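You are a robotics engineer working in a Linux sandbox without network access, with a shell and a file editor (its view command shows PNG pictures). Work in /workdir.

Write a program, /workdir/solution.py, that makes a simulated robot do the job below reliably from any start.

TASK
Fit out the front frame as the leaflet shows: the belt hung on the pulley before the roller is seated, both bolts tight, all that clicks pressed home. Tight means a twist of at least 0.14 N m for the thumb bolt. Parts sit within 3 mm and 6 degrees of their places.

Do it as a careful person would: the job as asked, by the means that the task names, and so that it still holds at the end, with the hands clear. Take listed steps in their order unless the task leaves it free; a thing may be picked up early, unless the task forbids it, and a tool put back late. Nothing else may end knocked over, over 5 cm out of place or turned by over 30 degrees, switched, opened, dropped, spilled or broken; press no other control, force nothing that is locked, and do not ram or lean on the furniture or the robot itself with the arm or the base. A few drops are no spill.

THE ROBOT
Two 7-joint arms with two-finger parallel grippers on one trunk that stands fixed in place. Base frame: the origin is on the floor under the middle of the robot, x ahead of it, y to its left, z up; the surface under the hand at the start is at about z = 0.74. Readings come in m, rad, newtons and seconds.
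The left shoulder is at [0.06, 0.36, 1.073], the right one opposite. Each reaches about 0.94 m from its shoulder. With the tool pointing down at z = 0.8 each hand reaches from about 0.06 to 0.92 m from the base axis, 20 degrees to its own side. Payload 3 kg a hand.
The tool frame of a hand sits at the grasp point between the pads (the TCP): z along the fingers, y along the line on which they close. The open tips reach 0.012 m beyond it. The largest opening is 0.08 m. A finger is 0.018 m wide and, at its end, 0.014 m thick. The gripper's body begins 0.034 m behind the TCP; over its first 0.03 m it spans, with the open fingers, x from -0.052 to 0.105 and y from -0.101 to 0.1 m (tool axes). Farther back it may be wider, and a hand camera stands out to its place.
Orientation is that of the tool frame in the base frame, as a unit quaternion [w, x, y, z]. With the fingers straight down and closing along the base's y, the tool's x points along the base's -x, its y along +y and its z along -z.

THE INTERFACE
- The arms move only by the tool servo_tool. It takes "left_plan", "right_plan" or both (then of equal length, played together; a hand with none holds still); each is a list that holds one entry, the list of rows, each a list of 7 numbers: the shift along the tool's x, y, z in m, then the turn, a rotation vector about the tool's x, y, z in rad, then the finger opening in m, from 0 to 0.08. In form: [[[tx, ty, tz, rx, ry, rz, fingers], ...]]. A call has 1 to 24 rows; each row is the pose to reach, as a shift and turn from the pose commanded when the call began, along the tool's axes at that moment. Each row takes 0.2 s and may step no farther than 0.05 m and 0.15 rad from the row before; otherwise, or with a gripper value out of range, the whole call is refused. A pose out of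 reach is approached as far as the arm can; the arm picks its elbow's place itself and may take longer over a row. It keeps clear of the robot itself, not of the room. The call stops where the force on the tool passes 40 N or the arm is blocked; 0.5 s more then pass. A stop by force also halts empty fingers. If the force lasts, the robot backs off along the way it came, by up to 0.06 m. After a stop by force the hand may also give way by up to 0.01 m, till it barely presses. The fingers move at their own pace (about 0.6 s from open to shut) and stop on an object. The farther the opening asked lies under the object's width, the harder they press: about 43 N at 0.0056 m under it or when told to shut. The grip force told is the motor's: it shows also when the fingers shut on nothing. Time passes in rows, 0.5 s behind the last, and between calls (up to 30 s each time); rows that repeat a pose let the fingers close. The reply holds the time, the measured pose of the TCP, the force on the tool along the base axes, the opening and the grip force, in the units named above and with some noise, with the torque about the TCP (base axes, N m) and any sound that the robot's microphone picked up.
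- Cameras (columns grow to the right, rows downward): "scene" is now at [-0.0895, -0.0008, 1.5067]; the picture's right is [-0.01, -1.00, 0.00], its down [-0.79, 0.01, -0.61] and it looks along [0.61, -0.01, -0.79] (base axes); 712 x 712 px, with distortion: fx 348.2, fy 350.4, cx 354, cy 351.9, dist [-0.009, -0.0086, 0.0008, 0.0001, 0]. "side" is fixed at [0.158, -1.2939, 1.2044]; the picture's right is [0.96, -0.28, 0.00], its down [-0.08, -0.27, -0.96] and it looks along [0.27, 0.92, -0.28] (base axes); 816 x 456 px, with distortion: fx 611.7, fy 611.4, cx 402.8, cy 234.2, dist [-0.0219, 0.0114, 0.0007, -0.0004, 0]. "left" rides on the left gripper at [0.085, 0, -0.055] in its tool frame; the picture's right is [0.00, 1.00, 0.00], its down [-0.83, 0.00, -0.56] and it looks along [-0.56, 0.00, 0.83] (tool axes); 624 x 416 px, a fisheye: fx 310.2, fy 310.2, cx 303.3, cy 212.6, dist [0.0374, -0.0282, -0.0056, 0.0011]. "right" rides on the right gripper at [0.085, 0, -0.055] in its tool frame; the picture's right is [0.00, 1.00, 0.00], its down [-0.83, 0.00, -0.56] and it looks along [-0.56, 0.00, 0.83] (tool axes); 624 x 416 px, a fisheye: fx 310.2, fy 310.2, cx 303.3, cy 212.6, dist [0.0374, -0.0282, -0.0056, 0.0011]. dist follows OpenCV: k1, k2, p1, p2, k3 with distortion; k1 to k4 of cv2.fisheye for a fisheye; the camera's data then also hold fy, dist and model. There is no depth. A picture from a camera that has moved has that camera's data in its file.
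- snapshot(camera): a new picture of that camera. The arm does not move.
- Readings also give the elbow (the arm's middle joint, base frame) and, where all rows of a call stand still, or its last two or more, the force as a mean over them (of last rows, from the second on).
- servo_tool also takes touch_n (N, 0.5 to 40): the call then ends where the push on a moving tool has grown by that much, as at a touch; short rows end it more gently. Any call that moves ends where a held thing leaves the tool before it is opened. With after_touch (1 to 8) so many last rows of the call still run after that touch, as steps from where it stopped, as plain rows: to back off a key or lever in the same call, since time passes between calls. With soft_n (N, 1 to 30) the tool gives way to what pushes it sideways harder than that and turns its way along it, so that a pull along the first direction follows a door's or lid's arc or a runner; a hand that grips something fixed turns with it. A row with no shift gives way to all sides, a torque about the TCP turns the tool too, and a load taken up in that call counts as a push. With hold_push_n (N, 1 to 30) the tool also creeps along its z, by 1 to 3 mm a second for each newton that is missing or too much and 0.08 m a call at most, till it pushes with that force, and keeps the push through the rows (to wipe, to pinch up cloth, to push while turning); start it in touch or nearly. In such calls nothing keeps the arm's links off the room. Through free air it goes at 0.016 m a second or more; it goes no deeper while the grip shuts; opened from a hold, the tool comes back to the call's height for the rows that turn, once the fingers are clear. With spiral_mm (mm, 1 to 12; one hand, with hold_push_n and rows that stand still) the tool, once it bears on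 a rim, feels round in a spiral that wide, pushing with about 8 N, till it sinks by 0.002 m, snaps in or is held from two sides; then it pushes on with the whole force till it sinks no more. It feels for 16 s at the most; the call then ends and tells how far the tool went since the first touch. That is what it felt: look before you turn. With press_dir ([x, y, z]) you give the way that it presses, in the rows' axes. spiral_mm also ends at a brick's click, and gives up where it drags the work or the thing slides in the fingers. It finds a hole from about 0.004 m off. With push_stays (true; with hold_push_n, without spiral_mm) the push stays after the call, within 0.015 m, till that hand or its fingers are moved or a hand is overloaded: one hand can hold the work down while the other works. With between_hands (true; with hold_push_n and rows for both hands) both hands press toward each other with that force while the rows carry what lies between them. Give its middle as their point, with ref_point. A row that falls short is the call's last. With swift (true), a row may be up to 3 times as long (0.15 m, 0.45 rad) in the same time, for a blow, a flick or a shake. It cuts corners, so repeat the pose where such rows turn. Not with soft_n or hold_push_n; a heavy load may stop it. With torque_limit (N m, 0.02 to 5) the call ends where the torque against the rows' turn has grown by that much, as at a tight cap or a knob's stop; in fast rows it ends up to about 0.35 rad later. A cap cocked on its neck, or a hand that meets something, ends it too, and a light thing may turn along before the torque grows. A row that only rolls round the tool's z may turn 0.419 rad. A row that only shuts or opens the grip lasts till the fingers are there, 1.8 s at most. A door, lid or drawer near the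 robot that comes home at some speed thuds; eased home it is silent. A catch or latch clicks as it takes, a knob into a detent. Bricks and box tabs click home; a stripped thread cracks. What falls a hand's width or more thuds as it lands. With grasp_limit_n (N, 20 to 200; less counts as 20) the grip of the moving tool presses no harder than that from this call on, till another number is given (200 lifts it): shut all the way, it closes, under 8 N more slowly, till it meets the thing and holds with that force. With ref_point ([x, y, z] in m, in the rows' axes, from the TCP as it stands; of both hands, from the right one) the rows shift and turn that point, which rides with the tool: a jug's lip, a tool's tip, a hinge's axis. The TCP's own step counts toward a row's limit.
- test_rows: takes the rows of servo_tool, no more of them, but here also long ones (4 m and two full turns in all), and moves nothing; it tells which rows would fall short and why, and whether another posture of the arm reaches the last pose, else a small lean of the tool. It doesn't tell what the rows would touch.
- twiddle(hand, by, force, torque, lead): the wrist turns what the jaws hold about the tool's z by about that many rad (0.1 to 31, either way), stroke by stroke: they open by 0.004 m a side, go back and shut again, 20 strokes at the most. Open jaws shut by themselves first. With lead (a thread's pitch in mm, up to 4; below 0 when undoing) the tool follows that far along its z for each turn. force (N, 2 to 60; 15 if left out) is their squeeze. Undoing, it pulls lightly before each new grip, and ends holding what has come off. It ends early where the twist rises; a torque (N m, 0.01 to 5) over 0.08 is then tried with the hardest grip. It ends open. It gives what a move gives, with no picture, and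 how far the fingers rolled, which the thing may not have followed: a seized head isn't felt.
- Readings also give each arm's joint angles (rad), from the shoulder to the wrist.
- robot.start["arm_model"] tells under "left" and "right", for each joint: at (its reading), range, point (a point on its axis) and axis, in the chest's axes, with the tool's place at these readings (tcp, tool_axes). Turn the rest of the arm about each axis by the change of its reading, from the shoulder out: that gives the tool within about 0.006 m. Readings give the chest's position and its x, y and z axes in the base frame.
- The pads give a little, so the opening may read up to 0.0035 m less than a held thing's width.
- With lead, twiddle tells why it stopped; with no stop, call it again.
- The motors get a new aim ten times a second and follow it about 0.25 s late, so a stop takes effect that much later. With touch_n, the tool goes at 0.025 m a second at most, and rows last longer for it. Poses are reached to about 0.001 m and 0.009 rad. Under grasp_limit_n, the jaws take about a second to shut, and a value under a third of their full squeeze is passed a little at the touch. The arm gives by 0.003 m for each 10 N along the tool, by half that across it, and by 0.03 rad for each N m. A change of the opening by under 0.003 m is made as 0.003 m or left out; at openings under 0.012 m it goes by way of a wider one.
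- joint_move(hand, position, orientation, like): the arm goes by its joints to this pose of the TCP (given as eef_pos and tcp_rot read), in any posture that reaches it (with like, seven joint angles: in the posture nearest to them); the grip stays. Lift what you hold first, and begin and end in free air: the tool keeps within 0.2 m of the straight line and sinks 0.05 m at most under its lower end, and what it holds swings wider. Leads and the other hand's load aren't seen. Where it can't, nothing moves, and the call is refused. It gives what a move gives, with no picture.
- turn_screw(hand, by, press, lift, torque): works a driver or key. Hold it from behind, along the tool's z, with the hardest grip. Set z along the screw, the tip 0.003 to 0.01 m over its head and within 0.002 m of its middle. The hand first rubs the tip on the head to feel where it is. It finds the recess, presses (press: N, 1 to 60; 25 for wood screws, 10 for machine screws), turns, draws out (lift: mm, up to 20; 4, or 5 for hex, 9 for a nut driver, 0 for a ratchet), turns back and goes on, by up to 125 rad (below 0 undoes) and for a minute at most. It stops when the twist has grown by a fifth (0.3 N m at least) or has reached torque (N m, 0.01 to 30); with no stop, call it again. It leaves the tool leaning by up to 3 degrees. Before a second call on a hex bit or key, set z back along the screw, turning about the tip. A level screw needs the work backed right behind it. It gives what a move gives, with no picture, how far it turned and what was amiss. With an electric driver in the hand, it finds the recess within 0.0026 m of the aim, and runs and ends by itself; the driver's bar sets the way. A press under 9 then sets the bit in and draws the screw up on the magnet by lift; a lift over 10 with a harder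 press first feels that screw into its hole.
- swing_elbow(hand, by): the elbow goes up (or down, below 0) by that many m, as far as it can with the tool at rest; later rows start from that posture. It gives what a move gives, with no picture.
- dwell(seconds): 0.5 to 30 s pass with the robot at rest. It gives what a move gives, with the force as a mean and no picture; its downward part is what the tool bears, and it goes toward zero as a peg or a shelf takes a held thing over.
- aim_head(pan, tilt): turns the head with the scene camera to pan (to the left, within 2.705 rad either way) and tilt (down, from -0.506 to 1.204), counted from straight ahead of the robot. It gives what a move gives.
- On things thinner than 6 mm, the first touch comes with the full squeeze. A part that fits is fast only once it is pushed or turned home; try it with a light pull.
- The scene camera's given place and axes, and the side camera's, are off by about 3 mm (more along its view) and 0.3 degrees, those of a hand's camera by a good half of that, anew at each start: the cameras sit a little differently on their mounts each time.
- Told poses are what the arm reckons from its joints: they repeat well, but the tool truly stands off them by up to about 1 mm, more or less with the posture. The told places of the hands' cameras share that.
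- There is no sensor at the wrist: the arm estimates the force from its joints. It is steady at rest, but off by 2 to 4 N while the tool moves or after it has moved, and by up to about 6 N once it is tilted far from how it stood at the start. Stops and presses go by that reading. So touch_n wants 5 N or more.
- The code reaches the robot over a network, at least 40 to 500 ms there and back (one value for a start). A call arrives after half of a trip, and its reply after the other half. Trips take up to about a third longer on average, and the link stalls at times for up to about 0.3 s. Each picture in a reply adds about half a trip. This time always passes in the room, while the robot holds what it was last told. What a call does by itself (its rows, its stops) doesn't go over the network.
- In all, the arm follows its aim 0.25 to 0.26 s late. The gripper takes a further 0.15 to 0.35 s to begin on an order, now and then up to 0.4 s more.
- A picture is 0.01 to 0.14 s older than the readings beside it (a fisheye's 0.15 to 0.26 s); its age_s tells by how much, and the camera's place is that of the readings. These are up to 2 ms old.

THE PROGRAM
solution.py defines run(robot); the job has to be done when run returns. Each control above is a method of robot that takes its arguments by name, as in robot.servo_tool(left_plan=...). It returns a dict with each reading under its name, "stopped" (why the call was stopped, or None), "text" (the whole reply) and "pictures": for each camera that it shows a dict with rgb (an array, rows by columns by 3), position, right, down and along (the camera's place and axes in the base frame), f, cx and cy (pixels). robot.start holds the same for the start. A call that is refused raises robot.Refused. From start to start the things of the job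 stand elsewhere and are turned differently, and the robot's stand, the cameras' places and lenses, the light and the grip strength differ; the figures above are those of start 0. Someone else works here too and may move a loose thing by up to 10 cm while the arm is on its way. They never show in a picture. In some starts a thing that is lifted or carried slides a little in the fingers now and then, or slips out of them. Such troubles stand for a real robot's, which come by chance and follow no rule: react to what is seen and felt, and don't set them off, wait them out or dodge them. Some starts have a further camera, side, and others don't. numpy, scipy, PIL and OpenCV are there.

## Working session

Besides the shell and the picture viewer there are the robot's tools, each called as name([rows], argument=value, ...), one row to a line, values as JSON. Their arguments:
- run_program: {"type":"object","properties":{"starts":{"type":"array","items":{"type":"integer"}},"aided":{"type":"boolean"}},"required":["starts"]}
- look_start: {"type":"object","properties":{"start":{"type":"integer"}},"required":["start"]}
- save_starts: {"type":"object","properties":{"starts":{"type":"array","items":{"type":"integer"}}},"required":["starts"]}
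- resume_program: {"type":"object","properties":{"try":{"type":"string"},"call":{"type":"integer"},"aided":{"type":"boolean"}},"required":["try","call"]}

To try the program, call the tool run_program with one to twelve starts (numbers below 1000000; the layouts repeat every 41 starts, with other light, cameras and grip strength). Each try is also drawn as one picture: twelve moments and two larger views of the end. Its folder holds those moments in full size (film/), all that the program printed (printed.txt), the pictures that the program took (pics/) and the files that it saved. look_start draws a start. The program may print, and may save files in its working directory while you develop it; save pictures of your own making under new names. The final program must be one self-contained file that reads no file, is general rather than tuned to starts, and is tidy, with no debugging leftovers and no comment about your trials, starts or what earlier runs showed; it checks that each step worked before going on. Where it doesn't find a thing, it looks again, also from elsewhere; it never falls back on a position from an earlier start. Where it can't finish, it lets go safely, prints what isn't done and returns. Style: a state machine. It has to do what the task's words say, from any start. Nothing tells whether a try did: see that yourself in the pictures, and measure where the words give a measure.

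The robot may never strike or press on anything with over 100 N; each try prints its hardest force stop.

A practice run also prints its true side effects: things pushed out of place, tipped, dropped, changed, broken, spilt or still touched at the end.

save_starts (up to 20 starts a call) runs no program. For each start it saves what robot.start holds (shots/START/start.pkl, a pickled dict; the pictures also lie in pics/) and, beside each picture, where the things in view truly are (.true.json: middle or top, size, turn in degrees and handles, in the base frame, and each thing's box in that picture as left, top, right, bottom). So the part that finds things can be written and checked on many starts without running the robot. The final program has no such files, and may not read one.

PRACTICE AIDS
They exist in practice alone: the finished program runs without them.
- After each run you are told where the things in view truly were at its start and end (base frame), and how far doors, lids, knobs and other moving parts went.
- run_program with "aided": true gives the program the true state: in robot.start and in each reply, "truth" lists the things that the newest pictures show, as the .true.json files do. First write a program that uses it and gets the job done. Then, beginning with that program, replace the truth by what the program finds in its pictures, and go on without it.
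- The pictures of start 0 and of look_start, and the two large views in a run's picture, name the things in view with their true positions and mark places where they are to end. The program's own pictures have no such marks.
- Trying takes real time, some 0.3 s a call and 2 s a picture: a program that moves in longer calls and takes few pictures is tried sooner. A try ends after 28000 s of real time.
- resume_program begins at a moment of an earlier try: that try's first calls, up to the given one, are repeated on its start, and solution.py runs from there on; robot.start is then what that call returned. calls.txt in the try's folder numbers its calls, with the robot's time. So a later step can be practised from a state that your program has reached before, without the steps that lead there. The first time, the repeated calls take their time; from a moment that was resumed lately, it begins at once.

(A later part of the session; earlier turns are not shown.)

```bash
cd /workdir/dev; cat src/10_geometry.py
```

```text
import itertools
from dataclasses import dataclass
from functools import cache, cached_property

import cv2
import numpy as np
from scipy.spatial.transform import Rotation

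MM = 0.001
DEG = np.pi / 180
X, Y, Z = np.eye(3)
ORIGIN = np.eye(4)


# ------------------------------------------------------------------ poses

def pose(shift=(0, 0, 0), turn=(0, 0, 0)):
    """A 4 x 4 pose from a shift and a rotation vector."""
    T = np.eye(4)
    T[:3, :3] = cv2.Rodrigues(np.array(turn, float))[0]
    T[:3, 3] = shift
    return T


def at_mm(x, y, z=0):
    return pose(np.array([x, y, z]) * MM)


def inverse(T):
    out = np.eye(4)
    out[:3, :3] = T[:3, :3].T
    out[:3, 3] = -T[:3, 3] @ T[:3, :3]
    return out


def apply(T, points):
    return np.asarray(points) @ T[:3, :3].T + T[:3, 3]


def apply_each(poses, points):
    poses = np.asarray(poses)
    return points @ poses[:, :3, :3].transpose(0, 2, 1) + poses[:, None, :3, 3]


def shifted(T, shift):
    """T moved along the outer axes."""
    out = T.copy()
    out[:3, 3] += shift
    return out


def turned(T, turn, about):
    """T turned round a point, both given in the outer axes."""
    return pose(about, turn) @ shifted(T, -np.asarray(about))


def rotvec(T):
    return Rotation.from_matrix(T[:3, :3]).as_rotvec()


def angle_between(A, B):
    return np.arccos(np.clip(((A[:3, :3] * B[:3, :3]).sum() - 1) / 2, -1, 1))


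def distance_between(A, B):
    return np.linalg.norm(A[:3, 3] - B[:3, 3])


def tilt_of(T):
    return np.arccos(np.clip(T[2, 2], -1, 1))


def blend(A, B, share):
    """The pose that share of the straight way from A to B."""
    step = inverse(A) @ B
    return A @ pose(step[:3, 3] * share, rotvec(step) * share)


def unit(v):
    return v / (np.linalg.norm(v, axis=-1, keepdims=True) + 1e-12)


def swing(start, end):
    """The shortest turn that takes one direction into another."""
    axis = np.cross(start, end)
    return unit(axis) * np.arctan2(np.linalg.norm(axis), start @ end)


def adjoint(T):
    """Maps a small shift and turn given in the axes of T to the outer axes."""
    R = T[:3, :3]
    return np.block([[R, np.cross(T[:3, 3], R.T).T], [np.zeros((3, 3)), R]])


def ticks(reach, step):
    """Evenly spaced values from -reach to reach, zero among them."""
    count = round(reach / step)
    return np.arange(-count, count + 1) * step


def grid(*axes):
    return np.stack(np.meshgrid(*axes, indexing="ij"), -1).reshape(-1, len(axes))


# ------------------------------------------------------------------ solids

class Solid:
    """A box, or a cylinder round one of the axes, given by its extents in mm.

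    One without thickness is a mark on a face. The edges of one that is not sharp are not looked for."""

    def __init__(self, x, y, z, axis=None, bore=0, sharp=True, painted=True):
        extents = np.sort(np.array([x, y, z], float)) * MM
        self.centre, self.half = extents.mean(1), (extents[:, 1] - extents[:, 0]) / 2
        self.axis, self.across = axis, [k for k in range(3) if k != axis]
        self.radius, self.bore = self.half[self.across[0]], bore / 2 * MM
        self.sharp, self.painted, self.flat = sharp, painted, self.half.min() == 0
        self.corners = self.centre + self.half * grid(*[(-1, 1)] * 3)

    def distance(self, points):
        """Signed distance of points from the surface."""
        q = np.abs(points - self.centre).T
        if self.axis is None:
            d = q - self.half[:, None]
        else:
            off_axis = np.hypot(*q[self.across])
            radial = np.maximum(off_axis - self.radius, (self.bore or -1) - off_axis)
            d = np.array([radial, q[self.axis] - self.half[self.axis]])
        return np.sqrt((np.maximum(d, 0) ** 2).sum(0)) + np.minimum(d.max(0), 0)

    def hit(self, eye, rays, grow):
        """How far each ray runs before it enters the solid, infinite where it misses."""
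        start, half = eye - self.centre, np.maximum(self.half + grow, 0)
        near, far = 0, np.inf
        for k in range(3) if self.axis is None else [self.axis]:
            middle, spread = -start[k] / rays[:, k], half[k] / np.abs(rays[:, k])
            near, far = np.maximum(near, middle - spread), np.minimum(far, middle + spread)
        if self.axis is not None:
            flat_rays, flat_start = rays[:, self.across], start[self.across]
            length = (flat_rays ** 2).sum(1)
            middle = -(flat_rays @ flat_start) / length
            outer, inner = [np.sqrt(np.maximum(middle ** 2 - (flat_start @ flat_start - r * r) / length, 0))
                            for r in (self.radius + grow, self.bore and self.bore - grow)]
            near, far = np.maximum(near, middle - outer), np.minimum(far, middle + outer)
            near = np.where(np.abs(near - middle) < inner, middle + inner, near)
        return np.where(near < far, near, np.inf)

    def line(self, middle, k, spacing):
        """Points on a line through the whole length of the solid along axis k."""
        count = round(2 * self.half[k] / spacing)
        return middle + np.outer((np.arange(count) * 2 + 1 - count) / max(count, 1) * self.half[k], np.eye(3)[k])

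    def edges(self, spacing):
        """Rows of point, tangent and two outward directions along the edges."""
        axes, rows = np.eye(3), []
        ends = [(-axes[k], axes[k]) if self.half[k] else (axes[k],) for k in range(3)]
        if self.axis is None:
            for k in range(3):
                for a, b in itertools.product(ends[k - 1], ends[k - 2]):
                    rows.append((self.line(self.centre + (a + b) * self.half, k, spacing), axes[k], a, b))
        else:
            a, b = axes[self.across]
            for radius, end in itertools.product({self.radius, self.bore or self.radius}, ends[self.axis]):
                turn = np.linspace(0, 2 * np.pi, max(6, round(2 * np.pi * radius / spacing)), False)[:, None]
                spoke, tangent = np.cos(turn) * a + np.sin(turn) * b, np.cos(turn) * b - np.sin(turn) * a
                rows.append((self.centre + end * self.half + radius * spoke, tangent, spoke, end))
        return np.concatenate([np.stack(np.broadcast_arrays(*row), 1) for row in rows])

    def flanks(self, eye, spacing):
        """Points and tangents of the two straight outlines that a cylinder shows to the eye."""
        u, v = (eye - self.centre)[self.across]
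        a, b = np.eye(3)[self.across]
        turns = np.arctan2(v, u) + np.array([-1, 1]) * np.arccos(self.radius / max(np.hypot(u, v), self.radius))
        points = np.concatenate([self.line(self.centre + self.radius * (np.cos(t) * a + np.sin(t) * b),
                                           self.axis, spacing) for t in turns])
        return points, np.tile(np.eye(3)[self.axis], (len(points), 1))

    def skin(self, spacing):
        """Points spread over the whole surface."""
        points = grid(*[np.linspace(-1, 1, max(2, int(np.ceil(2 * h / spacing)) + 1)) for h in self.half])
        points = points[np.abs(points).max(1) == 1]
        if self.axis is not None:
            reach = np.abs(points[:, self.across]).max(1)
            points[:, self.across] = unit(points[:, self.across]) * reach[:, None]
            points = points[reach * self.radius >= self.bore]
        return self.centre + points * self.half


def span(middle, size):
    return middle - size / 2, middle + size / 2


def block(size_x, size_y, z, at=(0, 0), **more):
    return Solid(span(at[0], size_x), span(at[1], size_y), z, **more)


def post(diameter, z, at=(0, 0), **more):
    """An upright cylinder."""
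    return Solid(span(at[0], diameter), span(at[1], diameter), z, axis=2, **more)


def drum(diameter, y, height=0, **more):
    """A cylinder that lies along y."""
    return Solid(span(0, diameter), y, span(height, diameter), axis=1, **more)


def spot(diameter, x, height):
    """A round mark on a face that looks along x."""
    return Solid((x, x), span(0, diameter), span(height, diameter), axis=0)


class Shape:
    """Solids that together make one thing."""

    def __init__(self, *solids):
        self.solids = solids
        self.massive = [s for s in solids if not s.flat]
        corners = np.concatenate([s.corners for s in solids])
        self.low, self.high = corners.min(0), corners.max(0)
        self.centre, self.radius = (self.low + self.high) / 2, np.linalg.norm(self.high - self.low) / 2

    def distance(self, points):
        return np.min([s.distance(points) for s in self.massive], 0)

    def hit(self, eye, rays, grow=0.0):
        rays = np.where(np.abs(rays) < 1e-9, 1e-9, rays)
        return np.min([s.hit(eye, rays, grow) for s in self.massive], 0)

    @cached_property
    def skin(self):
        return np.concatenate([s.skin(max(4 * MM, self.radius / 12)) for s in self.massive])

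    @cache
    def creases(self, spacing):
        """Points and tangents of the marks, and of the edges that no other solid covers or continues."""
        found = []
        for solid in (s for s in self.solids if s.sharp):
            points, tangents, a, b = solid.edges(spacing).transpose(1, 0, 2)
            filled = sum(self.distance(points + 0.2 * MM * (i * a + j * b)) < 0 for i in (-1, 1) for j in (-1, 1))
            keep = (filled % 2 == 1) | solid.flat
            found.append((points[keep], tangents[keep]))
        return found

    def outline(self, eye, spacing):
        """Points and tangents of all lines that the shape shows to the eye."""
        flanks = [s.flanks(eye, spacing) for s in self.massive if s.sharp and s.axis is not None]
        points, tangents = map(np.concatenate, zip(*self.creases(spacing), *flanks))
        reach = np.linalg.norm(points - eye, axis=1)
        seen = self.hit(eye, unit(points - eye), -0.1 * MM) > reach - 0.1 * MM
        return points[seen], tangents[seen]


class Body:
    """A shape that stands at a pose."""

    def __init__(self, shape, place):
        self.shape, self.pose, self.back = shape, place, inverse(place)
        self.centre = apply(place, shape.centre)

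    @cached_property
    def boxes(self):
        """Lowest and highest corner of each solid, in the outer axes."""
        corners = np.array([apply(self.pose, s.corners) for s in self.shape.massive])
        return corners.min(1), corners.max(1)

    def hit(self, eye, rays, grow=0.0):
        lengths = np.full(len(rays), np.inf)
        towards = self.centre - eye
        near = towards @ towards - (rays @ towards) ** 2 < (self.shape.radius + 2 * grow) ** 2
        if near.any():
            lengths[near] = self.shape.hit(apply(self.back, eye), rays[near] @ self.pose[:3, :3], grow)
        return lengths


def hidden(eye, points, bodies, grow=1 * MM):
    """Which points the bodies hide from the eye."""
    rays, reach = unit(points - eye), np.linalg.norm(points - eye, axis=1)
    behind = np.zeros(len(points), bool)
    for body in bodies:
        behind |= body.hit(eye, rays, grow) < reach - 3 * grow
    return behind


def gaps(points, bodies, most):
    """How far each point is from the nearest of the bodies, up to a most."""
    flat = points.reshape(-1, 3)
    order = np.argsort(flat[:, 1])
    xs, ys, zs = flat[order].T.copy()
    lowest, highest = flat.min(0) - most, flat.max(0) + most
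    result = np.full(len(flat), most)
    for body in bodies:
        lows, highs = body.boxes
        for k in np.flatnonzero(((lows < highest) & (highs > lowest)).all(1)):
            low, high = lows[k] - most, highs[k] + most
            a, b = np.searchsorted(ys, (low[1], high[1]))
            near = order[a:b][(zs[a:b] < high[2]) & (xs[a:b] > low[0]) & (xs[a:b] < high[0])]
            if len(near):
                found = body.shape.massive[k].distance(apply(body.back, flat[near]))
                result[near] = np.minimum(result[near], found)
    return result.reshape(points.shape[:-1])
```

```bash
cd /workdir/dev; cat src/20_models.py
```

```text
# ------------------------------------------------------------------ the work
# Sizes are in mm. The bench axes have their origin on the table under the middle of the frame,
# x along its arms toward the beam, y to the left and z up.

LEFT, RIGHT = 1, -1
SIDES = (LEFT, RIGHT)
TABLE_HEIGHT = 0.74
WORK_AREA = np.array([(-276, 340), (-468, 468)]) * MM
TRAY = Solid((-3, 85), (-200, 200), (30, 34.3))


def frame_side(s):
    """One arm of the frame with its wheel bracket and the block that it stands on."""
    def y(a, b):
        return s * a, s * b

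    solids = [Solid((-117.5, 85), y(200, 220), (30, 70)), Solid((-111, 109), y(195.7, 223.8), (0, 30)),
              Solid((7, 12), y(220, 260), (30.5, 50)), Solid((68, 73), y(220, 260), (30.5, 50)),
              post(6.3, (70, 79), (-102, s * 210)), post(7, (70, 79), (100, s * 198)),
              post(6.4, (70, 70), (-60, s * 210)), block(26, 26, (0, 12), (127, s * 100), sharp=False)]
    for cheek in y(226, 231), y(251, 256):
        solids += [Solid((12, 68), cheek, (30.5, 41)), Solid((12, 35.5), cheek, (41, 56)),
                   Solid((44.5, 68), cheek, (41, 56))]
    return solids + [block(4, 20, (70, 78), (x, s * 210), sharp=False) for x in (-69.5, -50.5)]


FRAME = Shape(
    TRAY, Solid((-3, -0.4), (-200, 200), (34.3, 38)), Solid((85, 114.5), (-9.4, 9.4), (30, 58.5)),
    *[Solid((85, 114.5), (s * 9.4, s * 220), (30, 70)) for s in SIDES], block(14.3, 75.3, (70, 70), (99.9, -90.2)),
    post(3.8, (34.3, 46.5), (42, 83.5)), post(3.8, (34.3, 46.5), (42, 177.5)),
    post(5.8, (34.3, 46.5), (48, -40)), post(5.8, (34.3, 46.5), (48, -110)),
    post(32, (34.3, 45), (42, 30), bore=27), post(22.3, (70, 77), (99.7, 59.7), bore=18),
    block(19, 23.5, (34.3, 51), (15.7, -166.2)), block(13.9, 17.5, (51, 51), (15.7, -166.2)),
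    block(25.5, 36, (70, 77), (100, 120), sharp=False), *frame_side(LEFT), *frame_side(RIGHT))

STANDS = Shape(
    Solid((-217, -157), (-105, 148), (0, 6)), *[block(52, 20, (6, 62), (-187, y)) for y in (-91, 134)],
    *[block(47, 43, (0, 4), (-60, s * 405)) for s in SIDES],
    *[block(8, 32, (4, 9), (x, s * 405)) for s in SIDES for x in (-78, -42)],
    *[block(32, 32, (0, 19.3), (25, s * 405)) for s in SIDES])

NEXT_JOB = Shape(Solid((-280, -40), (-900, -480), (0, 14)), Solid((-35, 100), (-900, -545), (0, 75)),
                 Solid((125, 350), (-900, -595), (0, 260)))

LEAFLET = Shape(Solid((0, 2), (-210, 210), (0, 297)))
LEAFLET_LEAN = pose(turn=30 * DEG * Y)


@dataclass(frozen=True)
class Paint:
    """A colour in shares of the table's, and how far shade may dim and light may raise it."""
    colour: tuple
    darkest: float = 0.45
    brightest: float = 1.6


NAVY, PAPER = Paint((0.55, 0.6, 0.69), 0.4, 1.2), Paint((1.3, 1.26, 1.22), 0.85)
BLACK, GREY, CREAM = Paint((0.3, 0.3, 0.31), 0.2, 1.4), Paint((0.6, 0.6, 0.63), 0.7, 1.25), Paint((1.5, 1.47, 1.4), 0.82)
GREEN, BLUE, YELLOW = Paint((0.2, 0.52, 0.28)), Paint((0.19, 0.41, 0.85)), Paint((1.25, 1.04, 0.26))
ORANGE, SCARLET, CRIMSON = Paint((1.2, 0.62, 0.25)), Paint((1.13, 0.42, 0.3)), Paint((1.2, 0.38, 0.36))


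@dataclass(frozen=True)
class Grip:
    """Faces to take a part by: the turn of the closing line off the part's y (None: any), their distance
    apart, and the band of heights that the pads may cover."""
    turn: float
    width: float
    band: tuple


@dataclass(eq=False)
class Kind:
    """A sort of part, in its own axes: upright as it is fitted, the origin under its middle."""
    name: str
    shape: Shape
    paint: Paint
    ways_round: int         # how many turns about z look and fit alike; 0 for any
    grips: list
    rim: float              # how far above its seat it first meets the frame
    soft: bool = False
    let_go: float = 0       # how far above its seat the fingers have to leave it
    stands: tuple = ()      # the holders on the bench that are made for it


MODULE = Kind("power module", Shape(
    block(51, 110.5, (0, 2), painted=False), block(43.6, 76.3, (2, 20)),
    *[block(1.6, 76.3, (20, 30.4), (6 * k, 0)) for k in np.arange(-3.5, 4)],
    *[post(6.8, (2, 2), (0, s * 47)) for s in SIDES]), GREY, 2, [Grip(90, 44, (16, 30))], rim=13)
CAPACITOR = Kind("capacitor", Shape(post(24.7, (0, 36.2)), post(19, (36.2, 36.2))),
                 GREEN, 0, [Grip(None, 25, (14, 36))], rim=11)
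SENSOR = Kind("sensor", Shape(block(11.7, 15.7, (0, 42)), spot(4, -5.85, 35)),
              ORANGE, 1, [Grip(0, 16, (21, 42)), Grip(90, 12, (21, 42))], rim=17)
PAD = Kind("motor pad", Shape(post(32, (0, 2.5), bore=8), post(23.7, (2.5, 18), bore=8)),
           BLUE, 0, [Grip(None, 24, (4.5, 18))], rim=13, soft=True)
GROMMET = Kind("cord grommet", Shape(
    block(31.5, 17.5, (0, 22)), *[block(2.8, 27.5, (0, 22), (s * 17.15, 0)) for s in SIDES],
    *[spot(7, s * 18.55, 10) for s in SIDES]), CREAM, 2, [Grip(0, 18, (13.5, 22)), Grip(90, 37, (4, 22))], rim=12)
BREAKER = Kind("breaker", Shape(post(15.3, (0, 20)), post(9.5, (20, 24))),
               YELLOW, 0, [Grip(None, 16, (9, 20))], rim=7)
SWITCH = Kind("switch", Shape(block(17.5, 27.7, (0, 17)), block(14, 22, (17, 20))),
              CRIMSON, 2, [Grip(0, 28, (9, 17)), Grip(90, 18, (9, 17))], rim=7)
WHEEL = Kind("wheel", Shape(drum(49.6, span(0, 15.5), 25), drum(7.4, span(0, 28.5), 25, painted=False)),
             GREY, 2, [Grip(0, 16, (39, 50))], rim=15, let_go=13, stands=tuple(at_mm(-60, s * 405, 4.3) for s in SIDES))
HOOD = Kind("hood", Shape(block(62.6, 36, (0, 28))), BLACK, 2, [Grip(90, 63, (9, 28)), Grip(0, 36.5, (21.5, 28))], rim=20)
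BELT = Kind("belt", Shape(post(99.7, (0, 9.4), bore=93)), BLACK, 0, [], rim=0)
ROLLER = Kind("roller", Shape(
    drum(40, (-180, 180), painted=False), drum(72, (-155, -152)), drum(63, (-171, -155)), drum(72, (-174, -171)),
    drum(12, (-199, 199), painted=False), *[block(14, 24, (-4, 4), (0, s * 211), painted=False) for s in SIDES],
    *[post(7.2, (4, 4), (0, s * 210)) for s in SIDES]),
    BLACK, 1, [Grip(90, 40, (-9, 9))], rim=8, stands=(at_mm(-187, 0, 73),))
BOLT = Kind("thumb bolt", Shape(post(24, (28, 40)), post(6, (0, 28), painted=False)),
            None, 0, [Grip(None, 24, (30, 40))], rim=28, stands=tuple(at_mm(25, s * 405, 2.7) for s in SIDES))
BUMPER = Kind("bumper", Shape(post(27.7, (0, 16)), post(23, (16, 19.5))), BLACK, 0, [Grip(None, 28, (2.5, 16))], rim=9, soft=True)
CUSHION = Kind("cushion", Shape(post(25.6, (0, 13.9))), SCARLET, 0, [Grip(None, 26, (2.5, 14))], rim=9, soft=True)

# The leaflet's steps in their order, as the kind of part and its seat.
STEPS = [
    (MODULE, at_mm(42, 130.3, 34)), (CAPACITOR, at_mm(42, 30, 34)),
    (PAD, at_mm(48, -40, 34)), (PAD, at_mm(48, -110, 34)), (SENSOR, at_mm(15.8, -166.1, 34)),
    (BREAKER, at_mm(99.8, 59.8, 70)), (GROMMET, at_mm(99.8, 0, 58.5)), (SWITCH, at_mm(99.8, 119.8, 70)),
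    *[(WHEEL, at_mm(40, s * 241, 20)) for s in SIDES],
    *[(HOOD, at_mm(40, -s * 241, 50)) for s in SIDES],
    (BELT, None), (ROLLER, at_mm(-60, 0, 74)),
    *[(BOLT, at_mm(-60, -s * 210, 50)) for s in SIDES],
    *[step for s in SIDES for step in ((BUMPER, at_mm(100, s * 198, 70)), (CUSHION, at_mm(-102, s * 210, 70)))]]


@cache
def gripper(opening_mm):
    """The fingers and the rest of the hand, in the tool's axes."""
    w = opening_mm / 2
    steps = [(9, 0, 14.5, (-6, 12)), (9.5, 7, 19, (-12, -6)), (10, 10, 25, (-20, -12)), (11, 10, 28, (-34, -20))]
    fingers = [Solid((-x, x), (s * (w + inner), s * (w + outer)), z) for x, inner, outer, z in steps for s in SIDES]
    return Shape(*fingers), Shape(
        Solid((-21, 21), (-102, 102), (-100, -34)), Solid((-52, -21), (-17, 17), (-80, -44)),
        Solid((72, 110), (-14, 14), (-84, -46)), Solid((21, 80), (-8, 8), (-100, -68)), post(90, (-170, -100)))
```

```bash
cd /workdir/dev; cat src/30_vision.py src/35_find.py
```

```text
# ------------------------------------------------------------------ pictures

class View:
    """A picture with its lens, and the pose of its camera."""

    def __init__(self, picture):
        self.rgb = np.asarray(picture["rgb"], np.float32)
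        self.fisheye = picture.get("model") == "fisheye"
        self.focal = np.array([picture["f"], picture.get("fy", picture["f"])])
        self.middle = np.array([picture["cx"], picture["cy"]])
        self.dist = np.array(picture.get("dist", np.zeros(5)), float)
        axes = np.array([picture["right"], picture["down"], picture["along"]]).T
        self.pose = self.told = pose(picture["position"], Rotation.from_matrix(axes).as_rotvec())
        self.usable = np.pad(np.ones(np.subtract(self.rgb.shape[:2], 10), np.float32), 5)
        if self.fisheye:
            u, v = np.moveaxis((np.dstack(np.indices(self.usable.shape)[::-1]) - self.middle) / self.focal, 2, 0)
            self.usable[(np.hypot(u, v) > 1) | (v > 0.56 - 0.2 * u * u)] = 0     # the lens's rim and the hand's body
        self.shades = self.rgb / np.median(self.rgb, (0, 1))
        self.painted, self.frame_score = {}, 0

    @property
    def eye(self):
        return self.pose[:3, 3]

    def pixel_size(self, point):
        return np.linalg.norm(point - self.eye, axis=-1) / self.focal[0]

    def project(self, points):
        x, y, z = np.moveaxis(apply(inverse(self.pose), points), -1, 0)
        k = self.dist
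        if self.fisheye:
            r = np.sqrt(x * x + y * y) + 1e-12
            angle = np.minimum(np.arctan2(r, z), 1.4)
            a = angle * angle
            scale = angle / r * (1 + a * (k[0] + a * (k[1] + a * (k[2] + a * k[3]))))
            u, v = x * scale, y * scale
        else:
            z = np.maximum(z, 0.5 * np.sqrt(x * x + y * y) + 1e-12)
            x, y = x / z, y / z
            a = x * x + y * y
            scale = 1 + a * (k[0] + a * (k[1] + a * k[4]))
            u = x * scale + 2 * k[2] * x * y + k[3] * (a + 2 * x * x)
            v = y * scale + 2 * k[3] * x * y + k[2] * (a + 2 * y * y)
        return np.stack([u, v], -1) * self.focal + self.middle

    def across(self, points, tangents):
        """Where edge points fall in the picture, and the direction across the edge there."""
        pixels = self.project(points)
        return pixels, unit(self.project(points + 1e-4 * tangents) - pixels)[..., ::-1] * (1, -1)

    @staticmethod
    def sample(image, pixels):
        flat = pixels.reshape(-1, 2).astype(np.float32)
        rows = np.pad(flat, ((0, 256 - len(flat) % 256), (0, 0))).reshape(-1, 256, 2)
        values = cv2.remap(image, rows, None, cv2.INTER_LINEAR).reshape((-1,) + image.shape[2:])
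        return values[:len(flat)].reshape(pixels.shape[:-1] + image.shape[2:])

    def shows(self, points, bodies):
        seen = self.sample(self.usable, self.project(points)) > 0.5
        seen[seen] = ~hidden(self.eye, points[seen], bodies)
        return seen

    def blind(self, solids, place):
        """Leave out what these solids cover."""
        for solid in solids:
            hull = cv2.convexHull(self.project(apply(place, solid.skin(10 * MM))).astype(np.int32))
            cv2.fillConvexPoly(self.usable, hull, 0)
            cv2.polylines(self.usable, [hull], True, 0, 9)

    def balance(self, table_points):
        """Express colours in shares of the table's, whose brightness changes slowly across the picture."""
        smooth = cv2.GaussianBlur(self.rgb, (0, 0), 0.8)
        pixels = self.project(table_points).astype(int)
        colours = smooth[pixels[:, 1], pixels[:, 0]] if len(pixels) > 20 else smooth[self.usable > 0]
        shades = smooth / np.median(colours, 0)
        found = shades[pixels[:, 1], pixels[:, 0]]
        plain = (np.ptp(found, axis=1) < 0.12) & (np.abs(found.mean(1) - 1) < 0.4)
        sums = np.zeros((smooth.shape[0] // 4 + 1, smooth.shape[1] // 4 + 1, 2), np.float32)
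        np.add.at(sums, tuple(pixels[plain].T[::-1] // 4), np.c_[found[plain].mean(1), np.ones(plain.sum())])
        sums = cv2.GaussianBlur(sums, (0, 0), 7) + 1e-3
        self.shades = shades / cv2.resize(sums[..., 0] / sums[..., 1], smooth.shape[1::-1])[..., None]

    def paint(self, paint):
        """How much each pixel looks like this paint, from 0 to 1."""
        if paint not in self.painted:
            colour = np.array(paint.colour, np.float32)
            light = np.clip(self.shades @ colour / (colour @ colour), paint.darkest, paint.brightest)
            miss = ((self.shades - light[..., None] * colour) ** 2) @ np.ones(3, np.float32)
            self.painted[paint] = np.exp(-0.5 * miss / (0.07 + 0.25 * colour.std() * light) ** 2)
        return self.painted[paint]

    @cached_property
    def grain(self):
        """At each pixel the doubled direction across the edge there, the longer the clearer the edge is."""
        smooth = cv2.GaussianBlur(np.sqrt(self.rgb + 20), (0, 0), 1.0)
        du, dv = cv2.Sobel(smooth, -1, 1, 0), cv2.Sobel(smooth, -1, 0, 1)
        uu, vv, uv = [a @ np.ones(3, np.float32) for a in (du * du, dv * dv, du * dv)]
        noise = 12 * np.percentile((uu + vv)[self.usable > 0], 25) + 0.3
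        return (np.dstack([uu - vv, 2 * uv]) / (uu + vv + noise)[..., None]).astype(np.float32)

    def edge_offsets(self, pixels, normals, reach):
        """How far across each expected edge the picture shows one, and how clearly."""
        steps = ticks(reach + 1.5, 0.5)
        spots = (pixels[:, None, None] + steps[:, None, None] * normals[:, None, None]
                 + ticks(2, 1)[:, None] * (normals[:, ::-1] * (1, -1))[:, None, None])
        profile = self.sample(self.rgb, spots).mean(2)
        slope = np.linalg.norm(profile[:, 4:] - profile[:, :-4], axis=2)
        before, here, after, steps = slope[:, :-2], slope[:, 1:-1], slope[:, 2:], steps[3:-3]
        peaks = np.sqrt(np.maximum(here - 4, 0)) * (here >= before) * (here > after)
        best = np.arange(len(pixels)), (peaks * np.exp(-0.5 * (steps / (0.6 * reach)) ** 2)).argmax(1)
        bend = np.minimum(before[best] - 2 * here[best] + after[best], -1e-6)
        offsets = steps[best[1]] + np.clip(0.25 * (before[best] - after[best]) / bend, -0.5, 0.5)
        return offsets, (peaks[best] > 2) * np.minimum(here[best] / 25, 1)


class Sight:
    """What a view should show of a body: its lines, its painted inside and a rim around it, in its own axes."""

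    def __init__(self, view, body, others, paint=None):
        self.view, self.paint, shape = view, paint, body.shape
        pixel = view.pixel_size(body.centre)
        eye = apply(body.back, view.eye)
        spacing = 2 ** round(np.log2(max(2.5 * pixel, shape.radius / 60) / MM)) * MM
        points, tangents = shape.outline(eye, spacing)
        plain = np.abs((unit(points - eye) * tangents).sum(1)) < 0.93
        seen = plain & view.shows(apply(body.pose, points), others)
        self.points, self.tangents = points[seen], tangents[seen]
        self.share = seen.sum() / max(plain.sum(), 1)
        self.weight = self.share ** 2 / pixel * MM if seen.sum() > 5 else 0
        self.inside = self.around = np.zeros((0, 3))
        if paint and self.weight:
            self.spread(body, others, eye, pixel)

    def spread(self, body, others, eye, pixel):
        painted = Shape(*[s for s in body.shape.massive if s.painted])
        steps = np.linspace(-1, 1, 44) * (painted.radius + 4 * pixel + 2 * MM)
        plane = apply(pose(painted.centre, swing(Z, unit(eye - painted.centre))), grid(steps, steps, 0))
        rays = unit(plane - eye)
        depth = painted.hit(eye, rays, -0.7 * MM)
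        inside = (eye + rays * np.minimum(depth, 9)[:, None])[depth < 9]
        for mark in (s for s in body.shape.solids if s.flat):
            inside = inside[mark.distance(inside) > 1.5 * MM]
        near, far = (np.isfinite(body.shape.hit(eye, rays, k * (pixel + 0.5 * MM))) for k in (1, 2.5))
        kept = [p[view.shows(apply(body.pose, p), others)] for p in (inside, plane[far & ~near])]
        self.inside, self.around = (p[::len(p) // 70 + 1] for p in kept)

    def scores(self, poses):
        """How well the picture agrees with the body at each of some poses that are turned much alike:
        up to 1 for its lines and up to 1 more for its paint."""
        view, every = self.view, len(self.points) // 400 + 1
        points, middle = self.points[::every], poses[len(poses) // 2]
        u, v = view.across(apply(middle, points), self.tangents[::every] @ middle[:3, :3].T)[1].T
        grain = view.sample(view.grain, view.project(apply_each(poses, points)))
        total = (grain[..., 0] @ (u * u - v * v) + grain[..., 1] @ (2 * u * v)) / len(points)
        for spots, worth in (self.inside, 1), (self.around, -0.5):
            if len(spots):
                total += worth * view.sample(view.paint(self.paint), view.project(apply_each(poses, spots))).mean(1)
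        return total if len(self.inside) else 2 * total


def sights_of(body, views, others, paint=None):
    """The best few sights of a body."""
    def promise(view):
        return view.shows(apply(body.pose, body.shape.skin[::7]), []).mean() / view.pixel_size(body.centre)

    sights = []
    for view in sorted(views, key=promise, reverse=True):
        if sum(s.share for s in sights) < 2.5 and promise(view):
            sights.append(Sight(view, body, others, paint))
    return [s for s in sights if s.weight]


def agreement(sights, poses):
    if not sights:
        return np.zeros(len(poses))
    return np.average([s.scores(poses) for s in sights], 0, [s.weight for s in sights])


def best_shift(sights, place, shifts):
    """The shift of a body that the pictures agree with most: that pose and its score."""
    poses = np.tile(place, (len(shifts), 1, 1))
    poses[:, :3, 3] += shifts
    scores = agreement(sights, poses)
    return poses[scores.argmax()], scores.max()


def spread_of(shift_mm, turn_deg):
    """The covariance of a pose from the standard deviations of its shifts and turns."""
    return np.diag(np.r_[np.broadcast_to(shift_mm, 3) * MM, np.broadcast_to(turn_deg, 3) * DEG] ** 2)


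def fit(sights, place, expected, spread, axes, reaches=(4, 3, 2.5, 2, 2)):
    """Pull the lines of a body, beginning at a place, onto the edges in the pictures. How far it may be from
    its expected pose is given as a covariance in some axes. Returns its pose and the covariance that is left."""
    stiffness, own = np.linalg.inv(spread), inverse(axes) @ expected
    first = inverse(axes) @ place @ inverse(own)
    step = np.r_[first[:3, 3], rotvec(first)]
    for reach in reaches:
        normal, pull = stiffness.copy(), -stiffness @ step
        for sight in sights:
            view, points = sight.view, apply(place, sight.points)
            pixels, normals = view.across(points, sight.tangents @ place[:3, :3].T)
            offsets, weights = view.edge_offsets(pixels, normals, reach)
            weights = weights / (1 + (4 * offsets / reach) ** 2) / (1 + len(points) / 200)
            slopes = np.stack([((view.project(points + 1e-5 * axis) - pixels) * normals).sum(1) / 1e-5
                               for axis in axes[:3, :3].T], 1)
            slopes = np.c_[slopes, np.cross(apply(inverse(axes), points), slopes)]
            normal += slopes.T @ (slopes * weights[:, None])
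            pull += slopes.T @ (weights * offsets)
        step += np.linalg.solve(normal, pull)
        place = axes @ pose(step[:3], step[3:]) @ own
    return place, np.linalg.inv(normal)


class Camera:
    """Learns from the frame's edges in each picture where the bench stands and how the camera sits."""

    PLAY = spread_of(0.4, 0.08)     # what is left unexplained from one posture to the next

    def __init__(self, bench, bench_spread, mount_spread):
        self.bench, self.mount = bench, np.eye(4)
        self.spread = np.block([[bench_spread, np.zeros((6, 6))], [np.zeros((6, 6)), mount_spread]])

    def register(self, view, others):
        """Give the view its pose in the bench axes. Returns the pose of the robot's base in them."""
        view.pose = inverse(self.bench) @ view.told @ self.mount
        lever = adjoint(view.pose)
        effect = np.hstack([np.eye(6), -lever])
        before = effect @ self.spread @ effect.T + lever @ self.PLAY @ lever.T
        sights = sights_of(Body(FRAME, ORIGIN), [view], others)
        doubt = np.sqrt(before[0, 0] + before[1, 1])
        steps, results = ticks(2.5 * doubt, 0.25 * MM + doubt / 7), []
        for height in ticks(1.2 * np.sqrt(before[2, 2]), 2.5 * MM):
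            place = pose(height * Z)
            for _ in range(2):
                place, _ = best_shift(sights, place, grid(steps, steps, 0))
                place, after = fit(sights, place, ORIGIN, before, ORIGIN, (6, 4, 3, 2.5, 2, 2))
            results.append((agreement(sights, [place])[0], place, after))
        view.frame_score, place, after = max(results, key=lambda result: result[0])
        gain = self.spread @ effect.T @ np.linalg.inv(before)
        change = gain @ np.r_[place[:3, 3], rotvec(place)]
        self.spread -= gain @ (before - after) @ gain.T
        self.bench, self.mount = self.bench @ pose(change[:3], change[3:6]), self.mount @ pose(change[6:9], change[9:])
        view.pose = inverse(place) @ view.pose
        view.dbg = (doubt, place, view.frame_score, sum(len(s.points) for s in sights))  #DBG
        return view.pose @ inverse(view.told @ self.mount)


# ------------------------------------------------------------------ finding things

def find_frame(view):
    """The pose of the bench axes in the base axes, roughly: a dark U with a light table in and around it."""
    dark = np.concatenate([grid(ticks(30, 15) + 35, ticks(180, 30), 35), grid(100, ticks(210, 30), 70),
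                           grid(ticks(100, 20), (-210, 210), 65)]) * MM
    light = np.concatenate([grid((-70, -40, -10), ticks(170, 34), 0), grid(ticks(120, 30) + 40, (-275, 275), 0),
                            grid(150, ticks(200, 40), 60)]) * MM
    navy = cv2.GaussianBlur(view.paint(NAVY), (0, 0), 2)
    poses = [pose((x, y, TABLE_HEIGHT), yaw * Z)
             for x, y, yaw in grid(0.62 + ticks(0.27, 0.015), ticks(0.3, 0.015), ticks(20, 5) * DEG)]
    contrast = [view.sample(navy, view.project(apply_each(poses, points))).mean(1) for points in (dark, light)]
    place = poses[np.argmax(contrast[0] - contrast[1])]
    sights, steps = sights_of(Body(FRAME, place), [view], []), ticks(36 * MM, 3 * MM)
    return max((best_shift(sights, place @ pose(turn=yaw * Z), grid(steps, steps, 0)) for yaw in ticks(7, 1) * DEG),
               key=lambda result: result[1])[0]


def find_leaflet(view, others):
    """The pose of the leaflet and its score: a sheet that leans back, with print inside a blank margin."""
    def leaning(x, y, yaw):
        return pose((x, y, 0), yaw * Z) @ LEAFLET_LEAN

    grey = view.rgb.mean(2)
    ink = np.minimum(cv2.morphologyEx(grey, cv2.MORPH_BLACKHAT, np.ones((7, 7))) / 30, 1)
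    ink = cv2.GaussianBlur(ink, (0, 0), 2.5)
    inside = grid(0, ticks(190, 38), 170 + ticks(100, 25)) * MM
    outside = np.concatenate([grid(0, (-235, 235), 170 + ticks(100, 20)), grid(0, ticks(200, 25), 320)]) * MM
    places = grid(0.2 + ticks(0.1, 0.0125), ticks(0.25, 0.0125), ticks(25, 5) * DEG)
    poses = [leaning(*p) for p in places]
    contrast = [view.sample(ink, view.project(apply_each(poses, points))).mean(1) for points in (inside, outside)]
    x, y, yaw = places[np.argmax(contrast[0] - contrast[1])]
    sights, steps = sights_of(Body(LEAFLET, leaning(x, y, yaw)), [view], others), ticks(42 * MM, 3 * MM)
    return max((best_shift(sights, leaning(x, y, yaw + more), grid(steps, steps, 0)) for more in ticks(12, 1.5) * DEG),
               key=lambda result: result[1])
```

```bash
cd /workdir/dev; cat old_hand.py; cat lib.py; cat geo.py
```

```text
# ------------------------------------------------------------------ arms

DOWN = pose(turn=np.pi * Y)
FULL_OPENING = 0.08
FAST, CARRY, SLOW, CREEP = 0.045, 0.03, 0.01, 0.003     # the longest row, in m


def tool_pose(place, yaw=0.0, lean=0.0):
    """The tool pointing down, then leaning so that the fingers point ahead, then turned by yaw."""
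    return pose(place, yaw * Z) @ pose(turn=-lean * Y) @ DOWN


class Hand:
    """One arm with its gripper and its camera."""

    def __init__(self, robot, side, readings):
        self.robot, self.side, self.readings = robot, side, readings
        self.outward = 1 if side == "left" else -1
        self.shoulder = np.add(readings["chest position"], readings["arm_model"][side]["point"][0])
        self.opening = FULL_OPENING
        self.aim = self.pose
        self.aim_checks = 1

    @property
    def pose(self):
        w, x, y, z = self.readings[self.side + "_tcp_rot"]
        return pose(self.readings[self.side + "_eef_pos"], Rotation.from_quat([x, y, z, w]).as_rotvec())

    @property
    def width(self):
        return self.readings[self.side + "_width"]

    @property
    def force(self):
        return np.array(self.readings[self.side + "_wrist_force"])

    def call(self, control, **arguments):
        reply = getattr(self.robot, control)(**arguments)
        self.readings.update(reply)
        return reply

    def lose_aim(self):
        """After a call that moved by itself, only the reading tells what is commanded."""
        self.aim, self.aim_checks = self.pose, 0

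    def wrist_turn(self, T):
        """Yaw of the tool against the arm's own direction, counted inward, and the tool's swing off plumb."""
        axis = np.cross(-Z, T[:3, 2])
        swing = unit(axis) * np.arctan2(np.linalg.norm(axis), -T[2, 2])
        wrist = apply(T, -0.2 * Z) - self.shoulder
        heading = np.arctan2(wrist[1], wrist[0])
        yaw = rotvec(pose(turn=-swing) @ T @ DOWN)[2]
        turn = (-self.outward * (yaw - heading) + 135 * DEG) % (2 * np.pi) - 135 * DEG
        return turn, heading, swing

    def between(self, A, B, shares):
        """Poses on the straight way from A to B, turning the way round that the wrist allows."""
        ends = []
        for T in (A, B):
            turn, heading, swing = self.wrist_turn(T)
            ends.append(np.r_[T[:3, 3], swing, heading - self.outward * turn])
        states = [ends[0] + share * (ends[1] - ends[0]) for share in shares]
        return [pose(s[:3], s[3:6]) @ pose(turn=s[6] * Z) @ DOWN for s in states]

    def glide(self, A, B, pace):
        """Row poses from A to B that set off and arrive gently."""
        marks = self.between(A, B, np.linspace(0, 1, 5))
        turn = 4 * max(angle_between(a, b) for a, b in zip(marks, marks[1:]))
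        count = int(np.ceil(max(distance_between(A, B) / pace, turn / 0.13, 0.01)))
        steps = np.convolve(np.ones(count), np.ones(3 if pace > SLOW else 2))
        return self.between(A, B, np.cumsum(steps) / steps.sum())

    def plan(self, poses):
        steps = [inverse(self.aim) @ T for T in poses]
        rows = [[*map(float, s[:3, 3]), *map(float, rotvec(s)), float(self.opening)] for s in steps]
        return {self.side + "_plan": [rows]}

    def follow(self, poses, free=True, **options):
        """Play row poses. In free air each arrival also refines what is known of the commanded pose."""
        while poses:
            count = len(poses) if len(poses) <= 24 else 22
            chunk, poses = poses[:count], poses[count:]
            reply = self.call("servo_tool", **self.plan(chunk + chunk[-1:] * (2 if poses else 0)), **options)
            start, self.aim = self.aim, chunk[-1]
            if "on the row's line" in reply["text"]:
                way = self.aim[:3, 3] - start[:3, 3]
                self.aim = blend(start, self.aim, (self.pose[:3, 3] - start[:3, 3]) @ way / max(way @ way, 1e-9))
                return reply
            if free and (distance_between(self.aim, self.pose) > 5 * MM or angle_between(self.aim, self.pose) > 2.5 * DEG):
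                print("astray", distance_between(self.aim, self.pose), angle_between(self.aim, self.pose), self.aim[:3, 3], reply["text"][-200:])  #DBG
                reply["stopped"] = reply["stopped"] or "fell short"
            if reply["stopped"] or "hold_push_n" in options or "soft_n" in options:
                self.lose_aim()
            if reply["stopped"]:
                return reply
        if free:
            self.aim_checks += 1
            self.aim = blend(self.aim, self.pose, max(1 / self.aim_checks, 0.2))
        return reply

    def move(self, *targets, pace=FAST, opening=None, **options):
        if opening is not None:
            self.opening = min(opening, FULL_OPENING)
        poses = [T for A, B in zip((self.aim,) + targets, targets) for T in self.glide(A, B, pace)]
        return self.follow(poses + [targets[-1]] * 2, **options)

    def reaches(self, *targets):
        """Whether the arm can pass through all these poses in turn."""
        poses = []
        for A, B in zip((self.aim,) + targets, targets):
            middle, = self.between(A, B, [0.5])
            count = 1 + int(2 * angle_between(A, middle) / 0.8)
            poses += self.between(A, B, np.arange(1, count + 1) / count)
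        try:
            return "short" not in self.robot.test_rows(**self.plan(poses))["text"]
        except self.robot.Refused:
            return False

    def set_fingers(self, opening, **options):
        self.opening = min(opening, FULL_OPENING)
        return self.follow([self.aim] * 5, free=False, **options)

    def push_down(self, newtons, rows=8, **options):
        down = [float(v) for v in -self.aim[2, :3]]
        return self.follow([self.aim] * rows, free=False, hold_push_n=newtons, press_dir=down, **options)
import glob,json,time,pickle,geo,sys
from geo import save,tile
for _f in sorted(glob.glob('/workdir/dev/src/*.py')): exec(compile(open(_f).read(),_f,'exec'))
np.set_printoptions(precision=2,suppress=True,linewidth=170)
def loadview(f):
    v=View(geo.load(f)); v.name=f; return v
def p6(T): return np.round(np.r_[T[:3,3]/MM,rotvec(T)/DEG],2)
def overlay(v,bodies,k=1,crop=None,gain=1.0,size=None,mask=True,others=()):
    im=v.rgb*gain
    if mask: im=im*(0.6+0.4*v.usable[...,None])+(1-v.usable[...,None])*np.array([40,0,40])
    im=cv2.resize((255*np.clip(im/255,0,1)**0.8).astype(np.uint8),None,fx=k,fy=k,interpolation=cv2.INTER_CUBIC)
    for b in bodies:
        sp=2**round(np.log2(v.pixel_size(b.centre if crop is None else np.array(crop))*6/k/MM))*MM
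        P=apply(b.pose,b.shape.outline(apply(b.back,v.eye),sp)[0]); P=P[~hidden(v.eye,P,[o for o in bodies if o is not b],0.0001)]
        for u in v.project(P):
            cv2.circle(im,tuple(np.round(((u+.5)*k-.5)*16).astype(int).tolist()),9,(255,255,0),-1,cv2.LINE_AA,4)
    if crop is not None:
        u=np.clip((v.project(np.array(crop))*k).astype(int),0,np.array(im.shape[1::-1])); w,h=size or (400,400)
        im=np.pad(im,((h,h),(w,w),(0,0)))[u[1]+h//2:u[1]+h//2+h,u[0]+w//2:u[0]+w//2+w]
    return im[::-1,::-1].copy() if v.fisheye else im.copy()
def shot_truth(s):
    T={}
    for f in glob.glob(f'/workdir/shots/{s%41}/pics/*.true.json'):
        j=json.load(open(f)); j=j if isinstance(j,list) else j['things']
        for t in j: T[(t['name'],round(t['centre'][1],3))]=t
    T=list(T.values()); r=[t for t in T if 'roller' in t['name']][0]['centre']
    return np.array([r[0]+.187,r[1],.74]),T
import numpy as np, cv2, json, pickle
from PIL import Image
def load(path):
    c=json.load(open(path.replace('.png','.json')))
    c={k:(np.array(v) if isinstance(v,list) else v) for k,v in c.items()}
    c['rgb']=np.array(Image.open(path).convert('RGB'))
    return c
def axes(c):
    R=np.array([c['right'],c['down'],c['along']],float).T
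    u,_,vt=np.linalg.svd(R); return u@vt
def project(c,P):
    P=np.asarray(P,float); q=(P-c['position'])@axes(c)
    d=c['dist']
    if c['model']=='fisheye':
        r=np.hypot(q[...,0],q[...,1])+1e-12; th=np.arctan2(r,q[...,2]); t2=th*th
        td=th*(1+t2*(d[0]+t2*(d[1]+t2*(d[2]+t2*d[3]))))
        x=q[...,0]/r*td; y=q[...,1]/r*td
    else:
        a=q[...,0]/q[...,2]; b=q[...,1]/q[...,2]; r2=a*a+b*b
        k=1+r2*(d[0]+r2*(d[1]+r2*d[4]))
        x=a*k+2*d[2]*a*b+d[3]*(r2+2*a*a); y=b*k+d[2]*(r2+2*b*b)+2*d[3]*a*b
    return np.stack([x*c['f']+c['cx'],y*c['fy']+c['cy']],-1)
def ray(c,uv):
    uv=np.asarray(uv,float); sh=uv.shape
    K=np.array([[c['f'],0,c['cx']],[0,c['fy'],c['cy']],[0,0,1]])
    p=uv.reshape(-1,1,2)
    if c['model']=='fisheye':
        x=(p[:,0,0]-c['cx'])/c['f']; y=(p[:,0,1]-c['cy'])/c['fy']; td=np.hypot(x,y)+1e-12; th=td.copy(); d=c['dist']
        for _ in range(12):
            t2=th*th; th=td/(1+t2*(d[0]+t2*(d[1]+t2*(d[2]+t2*d[3]))))
        v=np.stack([x/td*np.sin(th),y/td*np.sin(th),np.cos(th)],-1)
    else:
        n=cv2.undistortPoints(p,K,np.array(c['dist'],float))[:,0]
        v=np.c_[n,np.ones(len(n))]; v/=np.linalg.norm(v,axis=1)[:,None]
    return (v@axes(c).T).reshape(sh[:-1]+(3,))
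def onz(c,uv,z):
    d=ray(c,uv); t=(z-c['position'][2])/d[...,2]
    return c['position']+d*t[...,None]
def tri(obs):
    A=np.zeros((3,3)); b=np.zeros(3)
    for c,uv in obs:
        d=ray(c,uv); M=np.eye(3)-np.outer(d,d); A+=M; b+=M@c['position']
    P=np.linalg.solve(A,b)
    return P,[float(np.round(np.linalg.norm(project(c,P)-uv),1)) for c,uv in obs]
def rect(c,o,ex,ey,w,h,res):
    u,v=np.meshgrid(np.arange(int(w/res))*res,np.arange(int(h/res))*res)
    P=np.asarray(o)+u[...,None]*np.asarray(ex)+v[...,None]*np.asarray(ey)
    m=project(c,P).astype(np.float32)
    return cv2.remap(c['rgb'],m[...,0],m[...,1],cv2.INTER_CUBIC)
def top(c,x0,x1,y0,y1,z,res,grid=None):
    im=rect(c,[x1,y1,z],[0,-1,0],[-1,0,0],y1-y0,x1-x0,res).copy()
    if grid:
        for x in np.arange(np.ceil(x0/grid),x1/grid)*grid:
            r=int(round((x1-x)/res)); cv2.line(im,(0,r),(8,r),(255,255,0),1); cv2.putText(im,'%d'%round(x*1000),(10,r+4),0,0.35,(255,255,0),1)
            for y in np.arange(np.ceil(y0/grid),y1/grid)*grid:
                cv2.circle(im,(int(round((y1-y)/res)),r),1,(255,255,0),-1)
        for y in np.arange(np.ceil(y0/grid),y1/grid)*grid:
            r=int(round((y1-y)/res)); cv2.line(im,(r,0),(r,8),(255,255,0),1); cv2.putText(im,'%d'%round(y*1000),(r-12,20),0,0.35,(255,255,0),1)
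    return im
def save(im,p): Image.fromarray(im).save(p)
import glob
def pics(run,cam='*'):
    return sorted(glob.glob(f'/workdir/runs/{run}*/pics/*_{cam}.png'),key=lambda f:int(f.split('/')[-1].split('_')[0]))
def sheet(fs,out,cols=3,scale=1.0):
    ims=[]
    for f in fs:
        im=np.array(Image.open(f).convert('RGB'))
        if 'left' in f or 'right' in f: im=im[::-1,::-1]
        im=cv2.resize(im,(int(624*scale),int(416*scale)),interpolation=cv2.INTER_CUBIC if scale>1 else cv2.INTER_AREA)
        cv2.putText(im,f.split('/')[-1][:-4],(60,18),0,0.6,(255,255,0),2); ims.append(im)
    tile(ims,out,cols)
def tile(ims,out,cols):
    ims=[np.dstack([i]*3) if i.ndim==2 else i for i in ims]
    h=max(i.shape[0] for i in ims); w=max(i.shape[1] for i in ims)
    ims=[np.pad(i,((0,h-i.shape[0]),(0,w-i.shape[1]),(0,0))) for i in ims]
    while len(ims)%cols: ims.append(np.zeros_like(ims[0]))
    save(np.vstack([np.hstack(ims[i:i+cols]) for i in range(0,len(ims),cols)]),out)
```

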